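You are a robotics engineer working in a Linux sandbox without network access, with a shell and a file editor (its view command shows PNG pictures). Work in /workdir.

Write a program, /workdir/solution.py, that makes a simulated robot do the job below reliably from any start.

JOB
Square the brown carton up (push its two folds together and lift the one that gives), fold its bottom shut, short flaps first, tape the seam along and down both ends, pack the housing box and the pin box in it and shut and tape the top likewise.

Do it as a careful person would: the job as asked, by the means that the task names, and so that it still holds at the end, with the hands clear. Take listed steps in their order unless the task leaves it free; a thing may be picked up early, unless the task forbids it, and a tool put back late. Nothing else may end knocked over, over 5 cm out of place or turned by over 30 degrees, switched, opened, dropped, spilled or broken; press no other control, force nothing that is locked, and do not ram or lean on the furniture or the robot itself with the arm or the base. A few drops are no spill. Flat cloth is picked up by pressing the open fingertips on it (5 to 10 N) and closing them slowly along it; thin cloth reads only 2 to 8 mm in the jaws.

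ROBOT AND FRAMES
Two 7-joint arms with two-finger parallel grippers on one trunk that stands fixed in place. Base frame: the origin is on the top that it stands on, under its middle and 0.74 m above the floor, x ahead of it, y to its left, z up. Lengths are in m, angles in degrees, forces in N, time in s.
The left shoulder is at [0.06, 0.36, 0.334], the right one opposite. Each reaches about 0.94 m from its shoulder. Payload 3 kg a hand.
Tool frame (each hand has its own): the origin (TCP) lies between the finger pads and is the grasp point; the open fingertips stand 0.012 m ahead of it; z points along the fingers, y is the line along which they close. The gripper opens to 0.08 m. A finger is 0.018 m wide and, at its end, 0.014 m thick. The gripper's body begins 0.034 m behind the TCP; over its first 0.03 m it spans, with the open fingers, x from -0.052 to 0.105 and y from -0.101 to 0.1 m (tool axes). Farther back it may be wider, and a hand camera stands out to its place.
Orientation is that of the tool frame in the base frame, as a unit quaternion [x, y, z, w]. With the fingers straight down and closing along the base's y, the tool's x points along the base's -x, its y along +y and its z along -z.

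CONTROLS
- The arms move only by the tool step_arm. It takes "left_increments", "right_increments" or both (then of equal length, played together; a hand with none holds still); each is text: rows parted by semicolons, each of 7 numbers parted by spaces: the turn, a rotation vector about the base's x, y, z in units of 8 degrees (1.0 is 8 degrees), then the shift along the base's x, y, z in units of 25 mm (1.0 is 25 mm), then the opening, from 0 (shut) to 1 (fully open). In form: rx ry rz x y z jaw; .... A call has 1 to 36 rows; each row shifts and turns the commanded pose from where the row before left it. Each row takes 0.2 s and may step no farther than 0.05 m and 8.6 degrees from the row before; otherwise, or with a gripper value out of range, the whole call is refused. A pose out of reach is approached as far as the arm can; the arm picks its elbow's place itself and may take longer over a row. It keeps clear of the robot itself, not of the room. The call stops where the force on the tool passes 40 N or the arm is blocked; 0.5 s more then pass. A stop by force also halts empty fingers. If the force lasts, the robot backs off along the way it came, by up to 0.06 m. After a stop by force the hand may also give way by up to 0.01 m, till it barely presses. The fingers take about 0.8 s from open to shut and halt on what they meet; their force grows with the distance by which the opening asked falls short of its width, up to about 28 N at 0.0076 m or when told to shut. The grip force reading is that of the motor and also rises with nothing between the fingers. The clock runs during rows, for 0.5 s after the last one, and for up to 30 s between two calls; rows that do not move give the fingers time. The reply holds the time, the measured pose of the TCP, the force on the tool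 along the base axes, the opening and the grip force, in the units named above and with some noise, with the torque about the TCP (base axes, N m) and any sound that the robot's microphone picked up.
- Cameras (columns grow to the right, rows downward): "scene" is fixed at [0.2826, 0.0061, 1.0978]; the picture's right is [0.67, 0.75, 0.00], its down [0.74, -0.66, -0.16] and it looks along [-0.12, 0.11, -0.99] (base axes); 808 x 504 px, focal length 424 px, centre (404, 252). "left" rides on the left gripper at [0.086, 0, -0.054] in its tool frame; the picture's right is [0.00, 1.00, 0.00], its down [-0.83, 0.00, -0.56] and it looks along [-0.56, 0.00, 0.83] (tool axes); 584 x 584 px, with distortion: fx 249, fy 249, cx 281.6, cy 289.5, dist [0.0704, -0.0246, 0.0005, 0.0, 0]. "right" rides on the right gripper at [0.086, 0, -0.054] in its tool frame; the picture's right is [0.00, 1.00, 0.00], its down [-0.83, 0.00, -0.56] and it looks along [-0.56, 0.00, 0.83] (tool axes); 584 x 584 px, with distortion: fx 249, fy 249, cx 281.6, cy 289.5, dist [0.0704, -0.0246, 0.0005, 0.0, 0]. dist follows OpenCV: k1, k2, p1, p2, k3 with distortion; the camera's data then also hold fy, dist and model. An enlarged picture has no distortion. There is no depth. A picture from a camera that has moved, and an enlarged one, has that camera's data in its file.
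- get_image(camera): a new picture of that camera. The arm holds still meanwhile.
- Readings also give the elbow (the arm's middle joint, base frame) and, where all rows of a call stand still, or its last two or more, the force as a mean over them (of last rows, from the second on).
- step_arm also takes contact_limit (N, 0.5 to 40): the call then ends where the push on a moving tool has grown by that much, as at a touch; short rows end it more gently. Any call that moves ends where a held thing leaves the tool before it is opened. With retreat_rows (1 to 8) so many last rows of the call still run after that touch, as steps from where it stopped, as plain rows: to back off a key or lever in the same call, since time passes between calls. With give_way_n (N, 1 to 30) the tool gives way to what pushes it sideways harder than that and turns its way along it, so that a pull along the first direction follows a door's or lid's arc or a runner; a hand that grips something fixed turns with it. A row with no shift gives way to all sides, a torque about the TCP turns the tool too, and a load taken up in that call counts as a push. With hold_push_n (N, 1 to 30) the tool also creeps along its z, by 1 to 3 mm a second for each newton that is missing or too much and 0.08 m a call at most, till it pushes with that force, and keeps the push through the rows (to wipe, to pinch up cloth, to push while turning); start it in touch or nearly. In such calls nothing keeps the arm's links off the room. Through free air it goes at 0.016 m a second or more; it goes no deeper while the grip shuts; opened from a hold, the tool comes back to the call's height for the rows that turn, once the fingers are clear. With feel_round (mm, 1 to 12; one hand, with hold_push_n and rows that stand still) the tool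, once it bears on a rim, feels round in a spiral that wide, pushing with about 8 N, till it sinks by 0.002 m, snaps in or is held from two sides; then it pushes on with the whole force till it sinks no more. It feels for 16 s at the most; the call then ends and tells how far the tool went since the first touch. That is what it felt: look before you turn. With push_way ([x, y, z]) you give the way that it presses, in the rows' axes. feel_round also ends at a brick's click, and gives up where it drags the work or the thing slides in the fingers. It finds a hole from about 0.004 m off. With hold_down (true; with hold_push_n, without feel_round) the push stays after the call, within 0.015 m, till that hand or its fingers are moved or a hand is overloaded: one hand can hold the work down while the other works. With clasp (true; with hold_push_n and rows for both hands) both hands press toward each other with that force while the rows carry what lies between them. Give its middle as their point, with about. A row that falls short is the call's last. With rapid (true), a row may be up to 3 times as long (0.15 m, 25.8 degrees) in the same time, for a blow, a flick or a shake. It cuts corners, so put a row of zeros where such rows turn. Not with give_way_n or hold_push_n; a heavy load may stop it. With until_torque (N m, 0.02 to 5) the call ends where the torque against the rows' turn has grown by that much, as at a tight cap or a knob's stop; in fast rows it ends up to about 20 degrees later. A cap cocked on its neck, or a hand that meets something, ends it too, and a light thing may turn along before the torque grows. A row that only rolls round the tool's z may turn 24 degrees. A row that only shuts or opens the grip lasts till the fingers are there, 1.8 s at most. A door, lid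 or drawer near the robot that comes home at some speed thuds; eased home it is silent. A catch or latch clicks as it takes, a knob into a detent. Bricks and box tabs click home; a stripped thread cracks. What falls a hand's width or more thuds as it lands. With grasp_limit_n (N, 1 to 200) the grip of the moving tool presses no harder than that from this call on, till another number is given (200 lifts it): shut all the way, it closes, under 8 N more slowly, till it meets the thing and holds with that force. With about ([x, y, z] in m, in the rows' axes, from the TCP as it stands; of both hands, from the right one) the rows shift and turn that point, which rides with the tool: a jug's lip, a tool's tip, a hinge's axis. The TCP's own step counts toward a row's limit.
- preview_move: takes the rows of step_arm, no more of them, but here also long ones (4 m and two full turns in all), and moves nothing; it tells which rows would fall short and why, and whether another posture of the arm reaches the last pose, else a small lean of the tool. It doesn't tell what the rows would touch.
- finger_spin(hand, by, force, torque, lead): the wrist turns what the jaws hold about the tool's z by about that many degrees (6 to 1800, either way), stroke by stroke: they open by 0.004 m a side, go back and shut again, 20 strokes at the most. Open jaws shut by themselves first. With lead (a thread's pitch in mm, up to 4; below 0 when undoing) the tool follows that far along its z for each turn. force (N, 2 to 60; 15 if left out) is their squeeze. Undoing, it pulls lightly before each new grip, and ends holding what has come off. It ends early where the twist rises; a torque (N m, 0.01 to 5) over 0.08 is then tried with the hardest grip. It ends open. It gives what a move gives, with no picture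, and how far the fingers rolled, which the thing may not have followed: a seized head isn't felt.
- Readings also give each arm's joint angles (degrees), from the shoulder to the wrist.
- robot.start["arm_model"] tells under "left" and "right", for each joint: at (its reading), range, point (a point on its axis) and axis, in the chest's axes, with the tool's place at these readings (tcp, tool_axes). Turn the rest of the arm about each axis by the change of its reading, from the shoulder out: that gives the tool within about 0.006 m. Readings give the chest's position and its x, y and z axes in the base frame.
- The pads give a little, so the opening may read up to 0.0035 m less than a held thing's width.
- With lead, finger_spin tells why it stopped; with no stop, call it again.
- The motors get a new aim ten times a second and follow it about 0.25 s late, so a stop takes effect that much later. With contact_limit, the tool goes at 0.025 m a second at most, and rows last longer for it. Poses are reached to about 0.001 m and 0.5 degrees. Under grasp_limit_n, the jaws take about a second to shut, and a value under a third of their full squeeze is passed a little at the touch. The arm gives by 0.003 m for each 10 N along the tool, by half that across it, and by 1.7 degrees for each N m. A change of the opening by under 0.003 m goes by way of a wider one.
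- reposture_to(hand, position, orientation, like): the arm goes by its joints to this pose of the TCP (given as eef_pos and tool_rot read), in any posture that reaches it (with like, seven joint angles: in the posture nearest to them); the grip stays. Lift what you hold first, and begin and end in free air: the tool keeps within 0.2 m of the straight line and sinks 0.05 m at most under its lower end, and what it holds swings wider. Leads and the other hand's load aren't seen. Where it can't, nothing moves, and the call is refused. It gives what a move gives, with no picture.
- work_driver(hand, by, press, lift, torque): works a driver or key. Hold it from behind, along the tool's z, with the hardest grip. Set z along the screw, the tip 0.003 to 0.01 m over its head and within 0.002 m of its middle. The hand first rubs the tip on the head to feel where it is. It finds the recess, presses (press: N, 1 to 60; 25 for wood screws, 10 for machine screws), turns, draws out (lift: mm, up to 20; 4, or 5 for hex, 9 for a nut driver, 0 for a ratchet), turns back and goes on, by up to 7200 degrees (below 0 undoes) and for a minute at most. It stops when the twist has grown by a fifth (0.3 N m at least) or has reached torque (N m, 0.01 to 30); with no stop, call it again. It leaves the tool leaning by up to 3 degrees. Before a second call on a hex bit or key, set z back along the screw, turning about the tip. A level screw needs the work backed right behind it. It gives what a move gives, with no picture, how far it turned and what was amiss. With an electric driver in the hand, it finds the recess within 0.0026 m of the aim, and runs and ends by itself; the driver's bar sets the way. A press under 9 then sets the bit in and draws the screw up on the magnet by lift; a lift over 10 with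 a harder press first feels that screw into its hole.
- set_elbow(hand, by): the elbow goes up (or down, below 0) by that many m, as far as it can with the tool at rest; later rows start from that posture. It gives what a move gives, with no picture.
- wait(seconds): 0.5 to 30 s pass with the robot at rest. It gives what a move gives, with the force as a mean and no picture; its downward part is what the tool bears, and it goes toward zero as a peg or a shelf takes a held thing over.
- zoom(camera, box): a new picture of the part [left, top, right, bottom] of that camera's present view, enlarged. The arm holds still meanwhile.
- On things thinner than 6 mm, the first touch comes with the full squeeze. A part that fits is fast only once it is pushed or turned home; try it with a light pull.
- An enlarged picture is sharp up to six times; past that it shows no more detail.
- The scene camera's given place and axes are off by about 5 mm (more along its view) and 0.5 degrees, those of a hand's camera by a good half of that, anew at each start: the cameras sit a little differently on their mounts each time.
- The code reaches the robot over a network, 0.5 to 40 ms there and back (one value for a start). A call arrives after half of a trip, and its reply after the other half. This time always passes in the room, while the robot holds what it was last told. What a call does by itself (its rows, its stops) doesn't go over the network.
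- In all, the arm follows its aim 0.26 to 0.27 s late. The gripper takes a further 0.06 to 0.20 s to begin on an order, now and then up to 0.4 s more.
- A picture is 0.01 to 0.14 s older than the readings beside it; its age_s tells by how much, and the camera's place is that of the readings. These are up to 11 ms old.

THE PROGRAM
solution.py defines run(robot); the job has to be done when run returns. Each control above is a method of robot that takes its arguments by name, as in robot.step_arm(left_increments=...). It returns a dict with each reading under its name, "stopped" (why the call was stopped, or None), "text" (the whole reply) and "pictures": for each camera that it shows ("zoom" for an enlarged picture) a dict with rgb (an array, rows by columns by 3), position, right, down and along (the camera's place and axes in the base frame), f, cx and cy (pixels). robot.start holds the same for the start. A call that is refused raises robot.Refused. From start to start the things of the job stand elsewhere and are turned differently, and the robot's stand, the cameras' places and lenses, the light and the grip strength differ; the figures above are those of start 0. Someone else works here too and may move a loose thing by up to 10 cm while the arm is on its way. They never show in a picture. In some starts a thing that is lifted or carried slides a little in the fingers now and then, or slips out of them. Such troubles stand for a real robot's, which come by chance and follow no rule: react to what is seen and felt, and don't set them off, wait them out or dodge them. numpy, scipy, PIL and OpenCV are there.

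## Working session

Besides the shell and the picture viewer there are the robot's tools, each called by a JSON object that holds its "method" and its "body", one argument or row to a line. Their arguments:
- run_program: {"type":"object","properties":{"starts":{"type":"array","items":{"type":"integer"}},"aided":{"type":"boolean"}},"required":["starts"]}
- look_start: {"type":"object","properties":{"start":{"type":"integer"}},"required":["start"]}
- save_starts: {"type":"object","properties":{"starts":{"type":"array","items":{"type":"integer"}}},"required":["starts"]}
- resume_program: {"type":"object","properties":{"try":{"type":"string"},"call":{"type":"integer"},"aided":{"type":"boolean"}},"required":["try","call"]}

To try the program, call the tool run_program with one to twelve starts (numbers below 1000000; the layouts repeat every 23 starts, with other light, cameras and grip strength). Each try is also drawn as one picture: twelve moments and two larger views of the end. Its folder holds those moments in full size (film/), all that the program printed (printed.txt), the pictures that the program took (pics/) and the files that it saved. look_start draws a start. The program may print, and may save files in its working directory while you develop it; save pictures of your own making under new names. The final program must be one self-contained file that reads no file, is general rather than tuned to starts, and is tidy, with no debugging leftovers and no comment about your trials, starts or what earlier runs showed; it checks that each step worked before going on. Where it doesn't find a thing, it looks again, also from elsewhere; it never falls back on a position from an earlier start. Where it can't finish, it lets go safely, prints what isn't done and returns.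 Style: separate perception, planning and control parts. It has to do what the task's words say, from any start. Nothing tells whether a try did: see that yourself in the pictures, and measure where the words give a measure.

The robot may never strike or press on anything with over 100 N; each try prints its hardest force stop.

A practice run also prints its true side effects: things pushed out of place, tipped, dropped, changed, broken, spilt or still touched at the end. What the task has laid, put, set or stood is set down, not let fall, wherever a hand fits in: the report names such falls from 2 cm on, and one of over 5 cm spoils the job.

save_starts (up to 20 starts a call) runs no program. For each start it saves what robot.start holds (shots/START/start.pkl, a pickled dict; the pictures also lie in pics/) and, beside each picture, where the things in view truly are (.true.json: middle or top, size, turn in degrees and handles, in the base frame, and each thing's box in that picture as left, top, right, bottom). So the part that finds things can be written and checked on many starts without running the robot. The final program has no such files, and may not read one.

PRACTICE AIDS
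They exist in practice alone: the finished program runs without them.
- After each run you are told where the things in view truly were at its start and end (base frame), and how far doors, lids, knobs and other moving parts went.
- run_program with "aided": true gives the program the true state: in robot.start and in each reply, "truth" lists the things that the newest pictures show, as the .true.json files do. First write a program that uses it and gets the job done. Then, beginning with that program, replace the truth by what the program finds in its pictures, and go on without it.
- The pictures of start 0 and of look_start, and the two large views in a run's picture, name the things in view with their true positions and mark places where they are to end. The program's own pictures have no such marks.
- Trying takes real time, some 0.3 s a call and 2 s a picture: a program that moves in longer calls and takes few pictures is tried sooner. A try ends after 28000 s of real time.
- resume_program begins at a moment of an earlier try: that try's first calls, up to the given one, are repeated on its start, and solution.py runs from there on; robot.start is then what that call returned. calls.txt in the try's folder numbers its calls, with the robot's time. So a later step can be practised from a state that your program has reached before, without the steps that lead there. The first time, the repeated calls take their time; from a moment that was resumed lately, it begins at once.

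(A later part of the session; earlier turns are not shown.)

View /workdir/view/starts0.png

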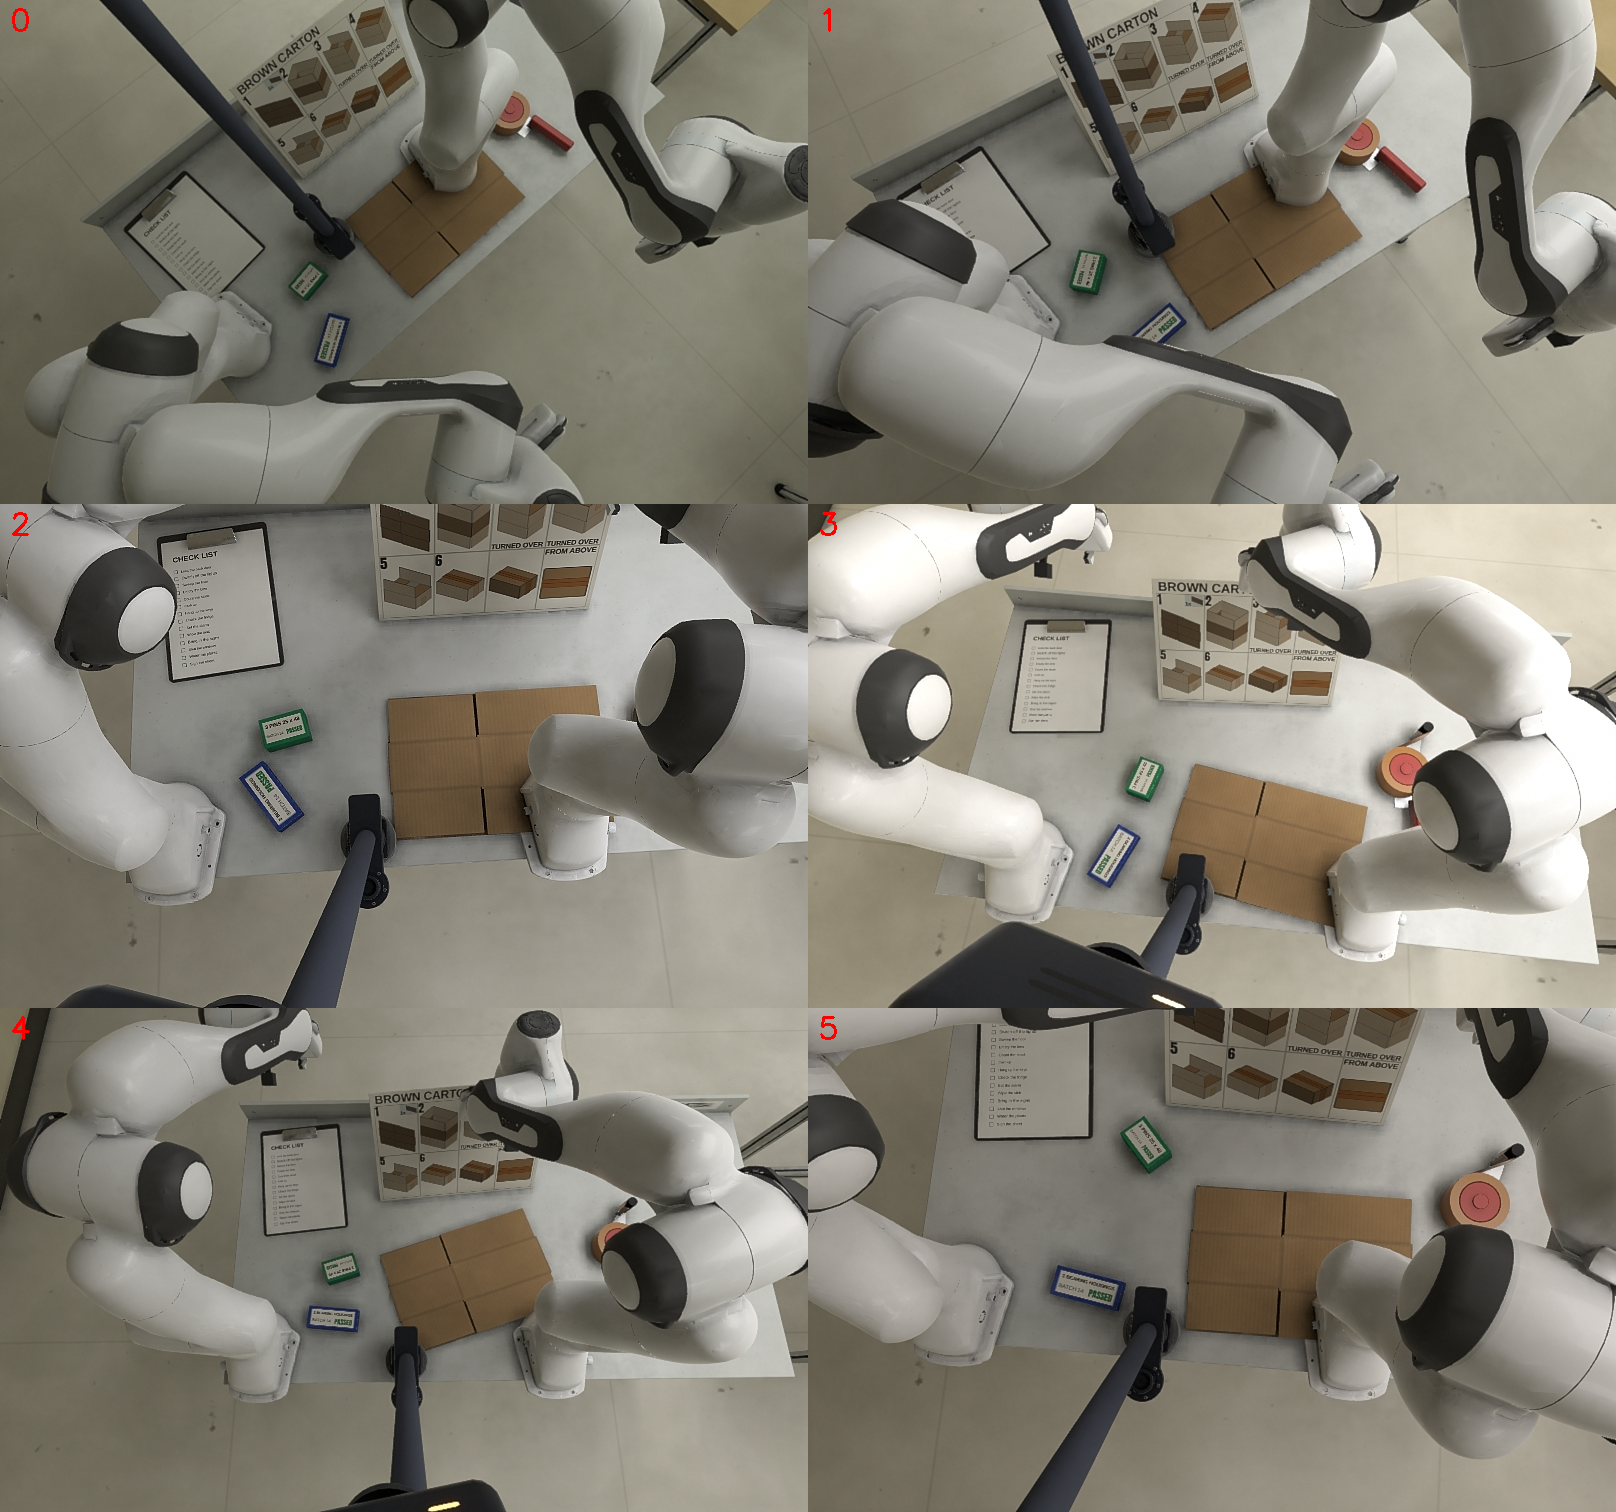

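View /workdir/view/starts1.png

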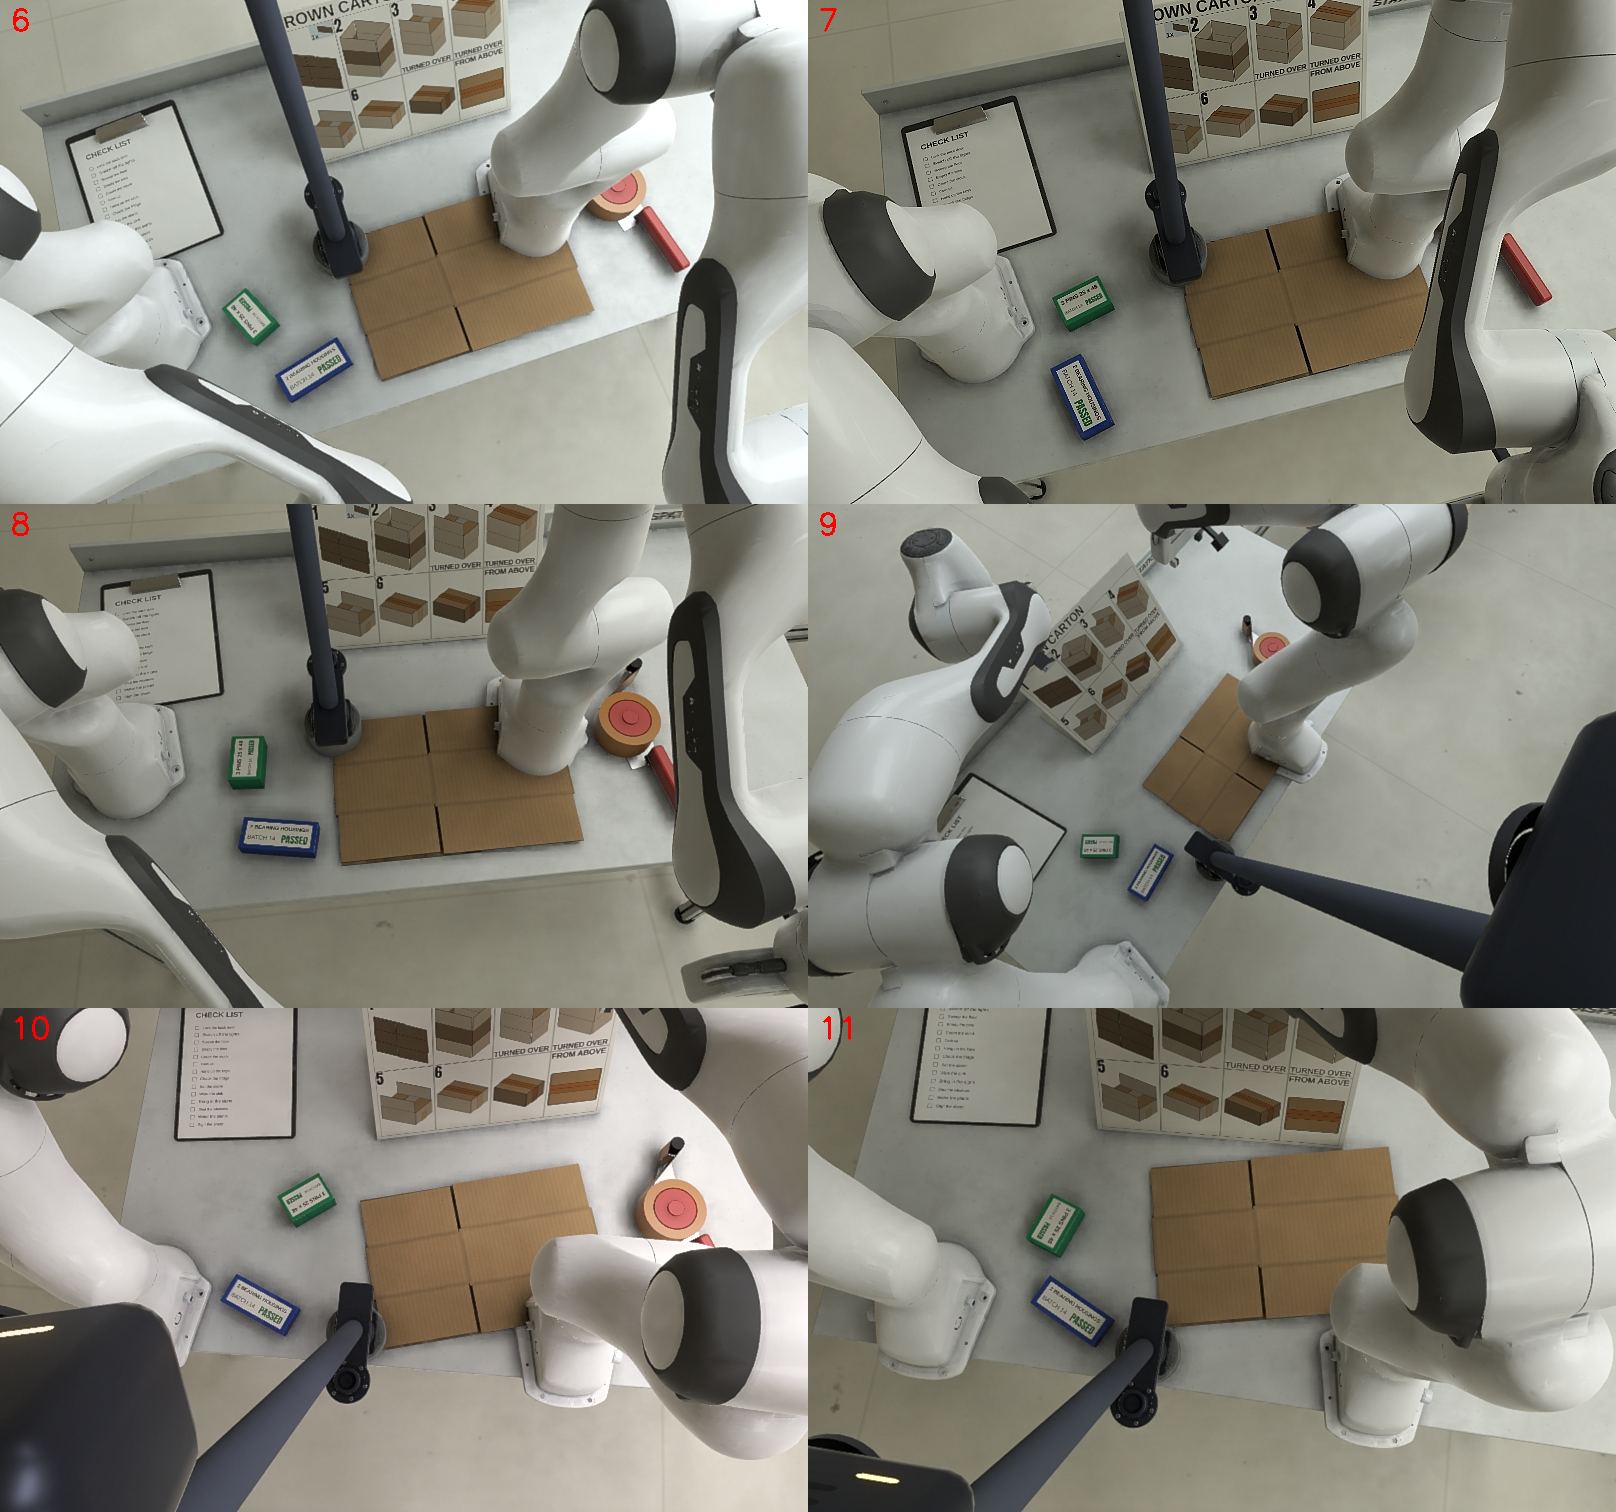

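View /workdir/view/starts2.png

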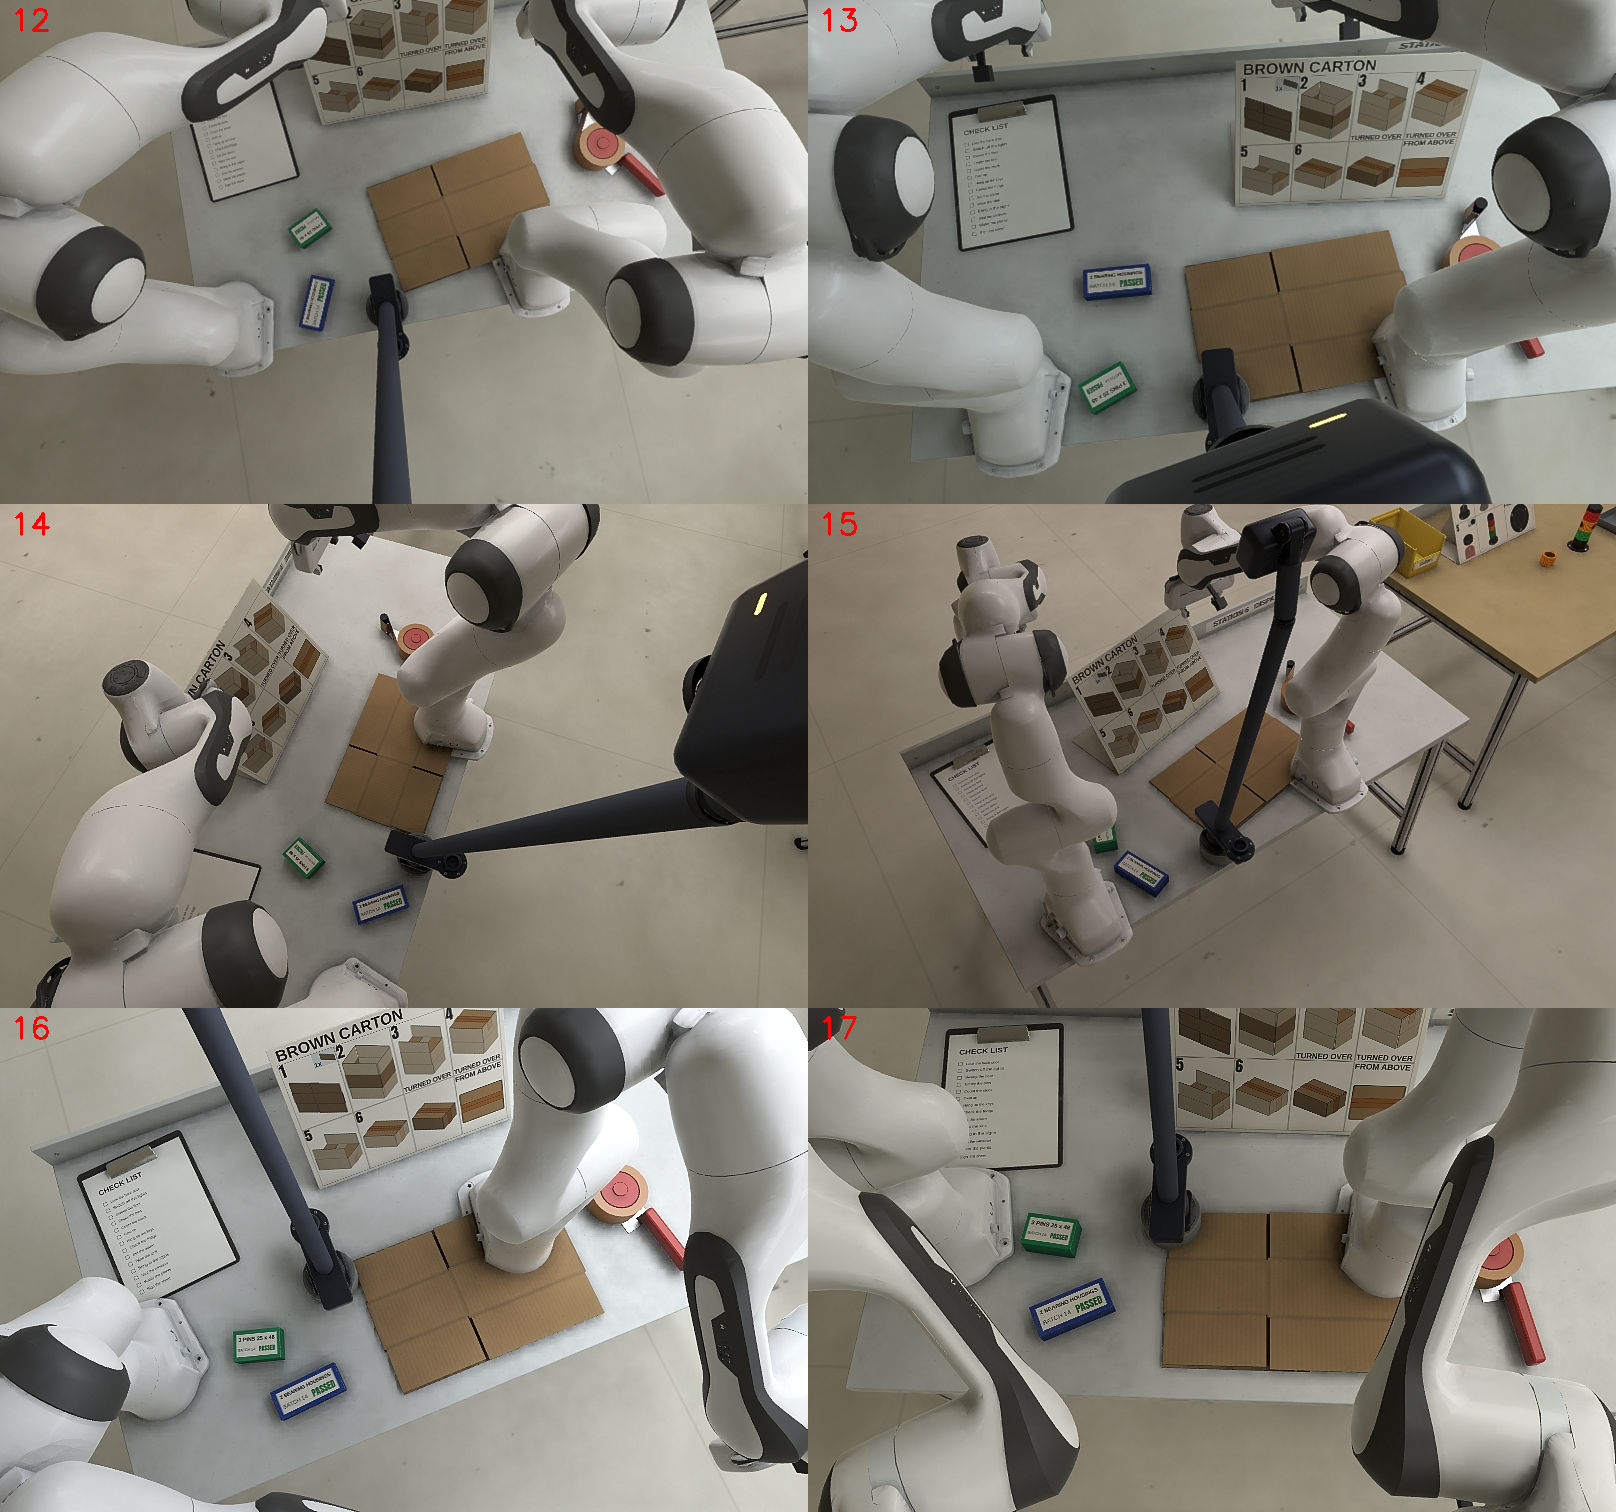

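View /workdir/view/starts3.png

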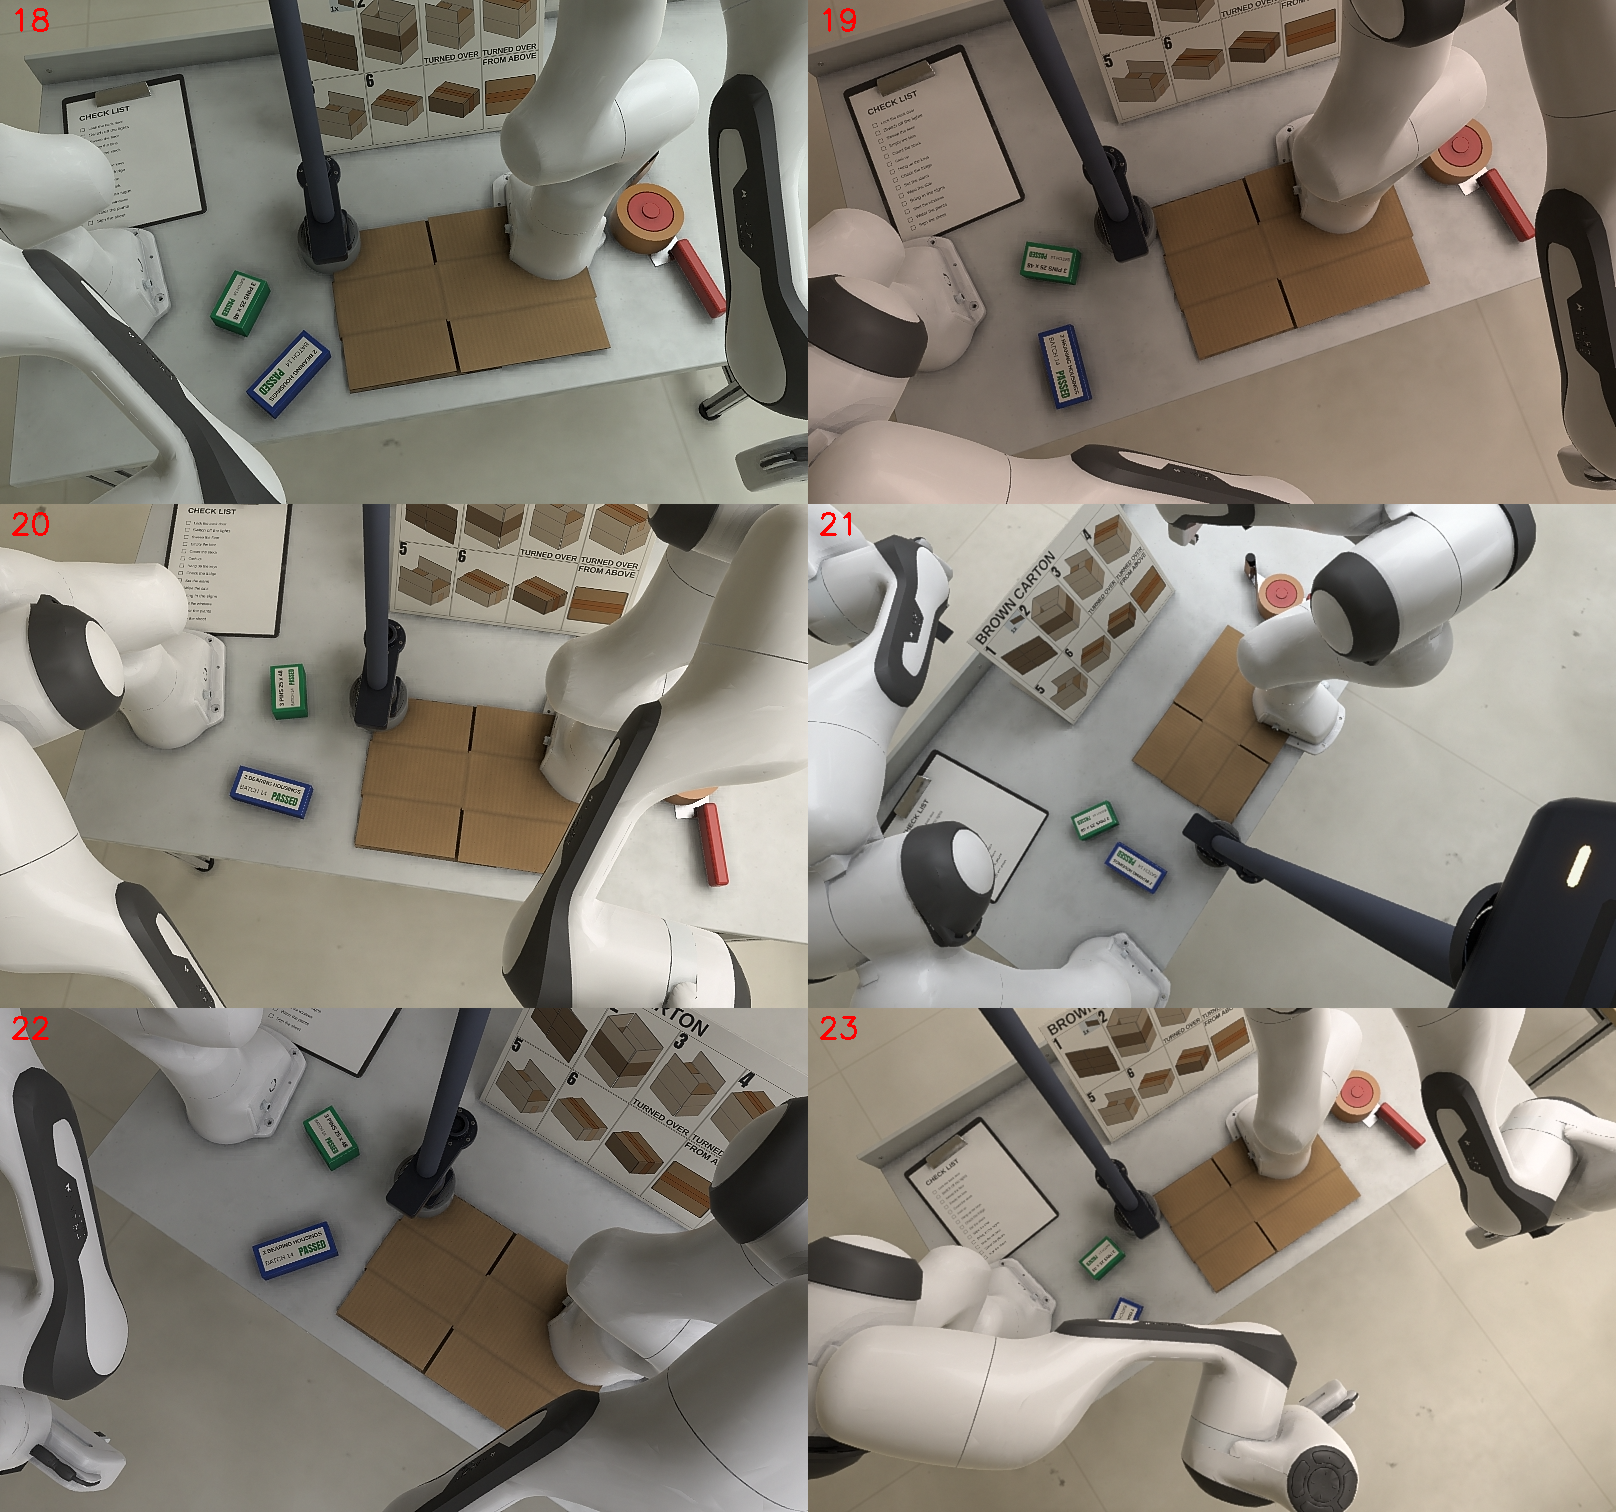

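```bash
cd /workdir && cat > solution.py <<'EOF'
import os, sys, json
def run(robot):
    print(os.getcwd(), os.listdir('.'), sys.version)
    print([m for m in dir(robot) if not m.startswith('_')])
    for t in robot.start.get('truth', []): print(t)
    r = robot.zoom(camera='scene', box=[420, 50, 660, 210]); print(r['text']); print(r.keys())
    r = robot.zoom(camera='scene', box=[420, 60, 540, 140])
    r = robot.zoom(camera='scene', box=[520, 60, 650, 140])
    r = robot.zoom(camera='scene', box=[420, 130, 540, 210])
    r = robot.zoom(camera='scene', box=[520, 130, 650, 210])
    r = robot.zoom(camera='scene', box=[360, 220, 620, 400])
    r = robot.preview_move(left_increments='0 0 0 -8 -4 0 1'); print(r['text'])
    r = robot.step_arm(left_increments='0 0 0 0 0 1 1; 0 0 0 0 0 1 1'); print(r['text']); print(r.keys(), r['pictures'].keys())
    for t in r.get('truth', []): print(t)
EOF
```

```text
(no output)
```

{"method": "run_program", "body": {
  "starts": [13],
  "aided": true
}}

```text
start 13: the program ran to its end; ended at 1 s after 8 calls; force stops 0; side effects: none; picture: runs/003_start13/film.png
truly, at the start (base frame, m): housing box middle [0.233, 0.171, 0.015], turned -90.0 degrees; brown carton inside top [0.084, -0.088, 0.089], turned -86.0 degrees; pin box middle [0.039, 0.197, 0.02], turned 114.0 degrees; clipboard middle [0.5, 0.38, 0.009], turned -84.0 degrees; leaflet middle [0.453, -0.284, 0.133], turned -93.0 degrees; brown carton back top flap middle [0.235, -0.247, 0.012], turned to 0.0 degrees (shut 90.0, open 0.0)
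truly, at the end (base frame, m): brown carton middle [0.129, -0.084, 0.002], turned -86.0 degrees; housing box middle [0.233, 0.171, 0.015], turned -90.0 degrees; brown carton inside top [0.084, -0.088, 0.089], turned -86.0 degrees; pin box middle [0.039, 0.197, 0.02], turned 114.0 degrees; leaflet middle [0.453, -0.284, 0.133], turned -93.0 degrees; clipboard middle [0.5, 0.38, 0.009], turned -84.0 degrees; brown carton back top flap middle [0.235, -0.247, 0.012], turned to 0.0 degrees (shut 90.0, open 0.0)
truly, parts that move: brown carton back top flap turns from 90 (shut) to 0 (open) degrees: 0 at the start, 0 to 0 on the way, 0 at the end
[-0.08, 1.0, 0.0], 'pivot': [0.192, -0.25, 0.012], 'now': 0.0, 'shut_open': [90.0, 0.0]}
3.15 times; it has an f, cx and cy of its own
dict_keys(['stopped', 'text', '3.15 times; it has an f, cx and cy of its own', 'truth', 'pictures'])
every row is in reach
time_s: 1.2
left_eef_pos: [0.5894, 0.3225, 0.3001]
left_tool_rot: [0.0, 1.0, 0.0, 0.0]
left_contact_force: [-0.7, 0.1, 0.2]
left_wrist_torque: [-0.01, 0.01, 0.01]
left_opening: 0.0801
left_grasp_force: 0.0
left_joint angles: [1.6, -0.9, 2.4, 124.6, 0.0, 56.3, 4.0]
left_elbow: [0.1383, 0.3522, 0.6502]
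right_eef_pos: [0.5524, -0.2306, 0.3272]
right_tool_rot: [0.0, 1.0, 0.0, 0.0]
right_contact_force: [0.2, -0.1, -0.6]
right_wrist_torque: [0.02, 0.03, 0.0]
right_opening: 0.0802
right_grasp_force: 0.1
right_joint angles: [8.9, -6.2, 5.7, 126.5, 0.7, 59.6, 14.2]
right_elbow: [0.1038, -0.3484, 0.6591]
left joints allow a turn about the tool's z of: [210.0, -110.0]
chest position: [-0.0001, -0.0, 0.3339]
chest axes: [[1.0, 0.0, 0.0], [0.0, 1.0, 0.0], [0.0, 0.0, 1.0]]
dict_keys(['stopped', 'text', 'time_s', 'left_eef_pos', 'left_tool_rot', 'left_contact_force', 'left_wrist_torque', 'left_opening', 'left_grasp_force', 'left_joint angles', 'left_elbow', 'right_eef_pos', 'right_tool_rot', 'right_contact_force', 'right_wrist_torque', 'right_opening', 'right_grasp_force', 'right_joint angles', 'right_elbow', "left joints allow a turn about the tool's z of", 'chest position', 'chest axes', 'truth', 'pictures']) dict_keys([])
{'name': 'brown carton', 'centre': [0.129, -0.084, 0.002], 'size': [0.24, 0.101, 0.004], 'yaw': -86.0, 'tilt': 0, 'foot_top_z': [0.0, 0.004]}
{'name': 'housing box', 'centre': [0.233, 0.171, 0.015], 'size': [0.125, 0.054, 0.03], 'yaw': -90.0, 'tilt': 0, 'foot_top_z': [0.0, 0.03]}
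{'name': 'brown carton inside', 'top': [0.084, -0.088, 0.089], 'size': [0.228, 0.158], 'yaw': -86.0}
{'name': 'pin box', 'centre': [0.039, 0.197, 0.02], 'size': [0.085, 0.056, 0.04], 'yaw': 114.0, 'tilt': 0, 'foot_top_z': [0.0, 0.04]}
{'name': 'leaflet', 'centre': [0.453, -0.284, 0.133], 'size': [0.42, 0.193, 0.265], 'yaw': -93.0, 'tilt': 0, 'foot_top_z': [0.0, 0.265]}
{'name': 'clipboard', 'centre': [0.5, 0.38, 0.009], 'size': [0.228, 0.32, 0.018], 'yaw': -84.0, 'tilt': 0, 'foot_top_z': [0.0, 0.018]}
{'name': 'brown carton back top flap', 'centre': [0.235, -0.247, 0.012], 'handles': [[0.27, -0.244, 0.012]], 'moves': 'turns', 'axis': [-0.08, 1.0, 0.0], 'pivot': [0.192, -0.25, 0.012], 'now': 0.0, 'shut_open': [90.0, 0.0]}
```

```bash
cd /workdir && ls -R runs/003_start13; head -c 1500 runs/003_start13/printed.txt; cat runs/003_start13/calls.txt; cd runs/003_start13/pics; python3 -c "
import cv2,glob,numpy as np
f=sorted(glob.glob('*zoom*.png')); print(f,[cv2.imread(x).shape for x in f])
ims=[cv2.resize(cv2.imread(x),(760,504)) for x in f]
cv2.imwrite('/workdir/view/a.png',np.vstack([np.hstack(ims[1:3]),np.hstack(ims[3:5])]))
"
```

```text
runs/003_start13:
calls.txt
film
film.png
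pics
printed.txt
solution.py

runs/003_start13/film:
00_0s.png
01_0s.png
02_0s.png
03_0s.png
04_0s.png
05_0s.png
06_1s.png
07_1s.png
08_1s.png
09_1s.png
10_1s.png
11_1s.png

runs/003_start13/pics:
000_left.json
000_left.png
000_right.json
000_right.png
000_scene.json
000_scene.png
001_zoom.json
001_zoom.png
002_zoom.json
002_zoom.png
003_zoom.json
003_zoom.png
004_zoom.json
004_zoom.png
005_zoom.json
005_zoom.png
006_zoom.json
006_zoom.png
/workdir/runs/003_start13 ['.link', 'solution.py', 'printed.txt', 'pics'] 3.13.15 (main, Aug  5 2026, 12:25:43) [GCC 15.3.0]
['Refused', 'start']
{'name': 'housing box', 'centre': [0.233, 0.171, 0.015], 'size': [0.125, 0.054, 0.03], 'yaw': -90.0, 'tilt': 0, 'foot_top_z': [0.0, 0.03]}
{'name': 'brown carton inside', 'top': [0.084, -0.088, 0.089], 'size': [0.228, 0.158], 'yaw': -86.0}
{'name': 'pin box', 'centre': [0.039, 0.197, 0.02], 'size': [0.085, 0.056, 0.04], 'yaw': 114.0, 'tilt': 0, 'foot_top_z': [0.0, 0.04]}
{'name': 'clipboard', 'centre': [0.5, 0.38, 0.009], 'size': [0.228, 0.32, 0.018], 'yaw': -84.0, 'tilt': 0, 'foot_top_z': [0.0, 0.018]}
{'name': 'leaflet', 'centre': [0.453, -0.284, 0.133], 'size': [0.42, 0.193, 0.265], 'yaw': -93.0, 'tilt': 0, 'foot_top_z': [0.0, 0.265]}
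{'name': 'brown carton back top flap', 'centre': [0.235, -0.247, 0.012], 'handles': [[0.27, -0.244, 0.012]], 'moves': 'turns', 'axis': [-0.08, 1.0, 0.0], 'pivot': [0.192, -0.25, 0.012], 'now': 0.0, 'shut_open': [90.0, 0.0]}
3.15 times; it has an f, cx and cy of its own
dict_keys(['stopped', 'text', '3.15 times; it has an f, cx and cy of its own', 'truth', 'pictures'])
every row is in reach
time_s: 1.2
left_eef_pos: [0.5894, 0.3225, 0.3001]
left_tool_rot: [0.0, 1.0, 0.0, 0.0]
left_contact_force: [-0.7, 0.1, 0.2]
left_wrist_torque: [-0.01, 0.01, 0.01]
left_opening: 0.0801
left_grasp_force: 0.0
left_joint angles: [1.6, -0.9, 2.4, 124.6, 0.0, 56.3, 4.0]
left_elbow: [0.1383, 0.3522, 0.6502]
right_eef_pos1 0.0 s zoom
2 0.1 s zoom
3 0.1 s zoom
4 0.1 s zoom
5 0.2 s zoom
6 0.2 s zoom
7 0.2 s preview_move
8 1.2 s step_arm
['001_zoom.png', '002_zoom.png', '003_zoom.png', '004_zoom.png', '005_zoom.png', '006_zoom.png'] [(504, 808, 3), (504, 808, 3), (504, 808, 3), (504, 808, 3), (504, 808, 3), (504, 808, 3)]
```

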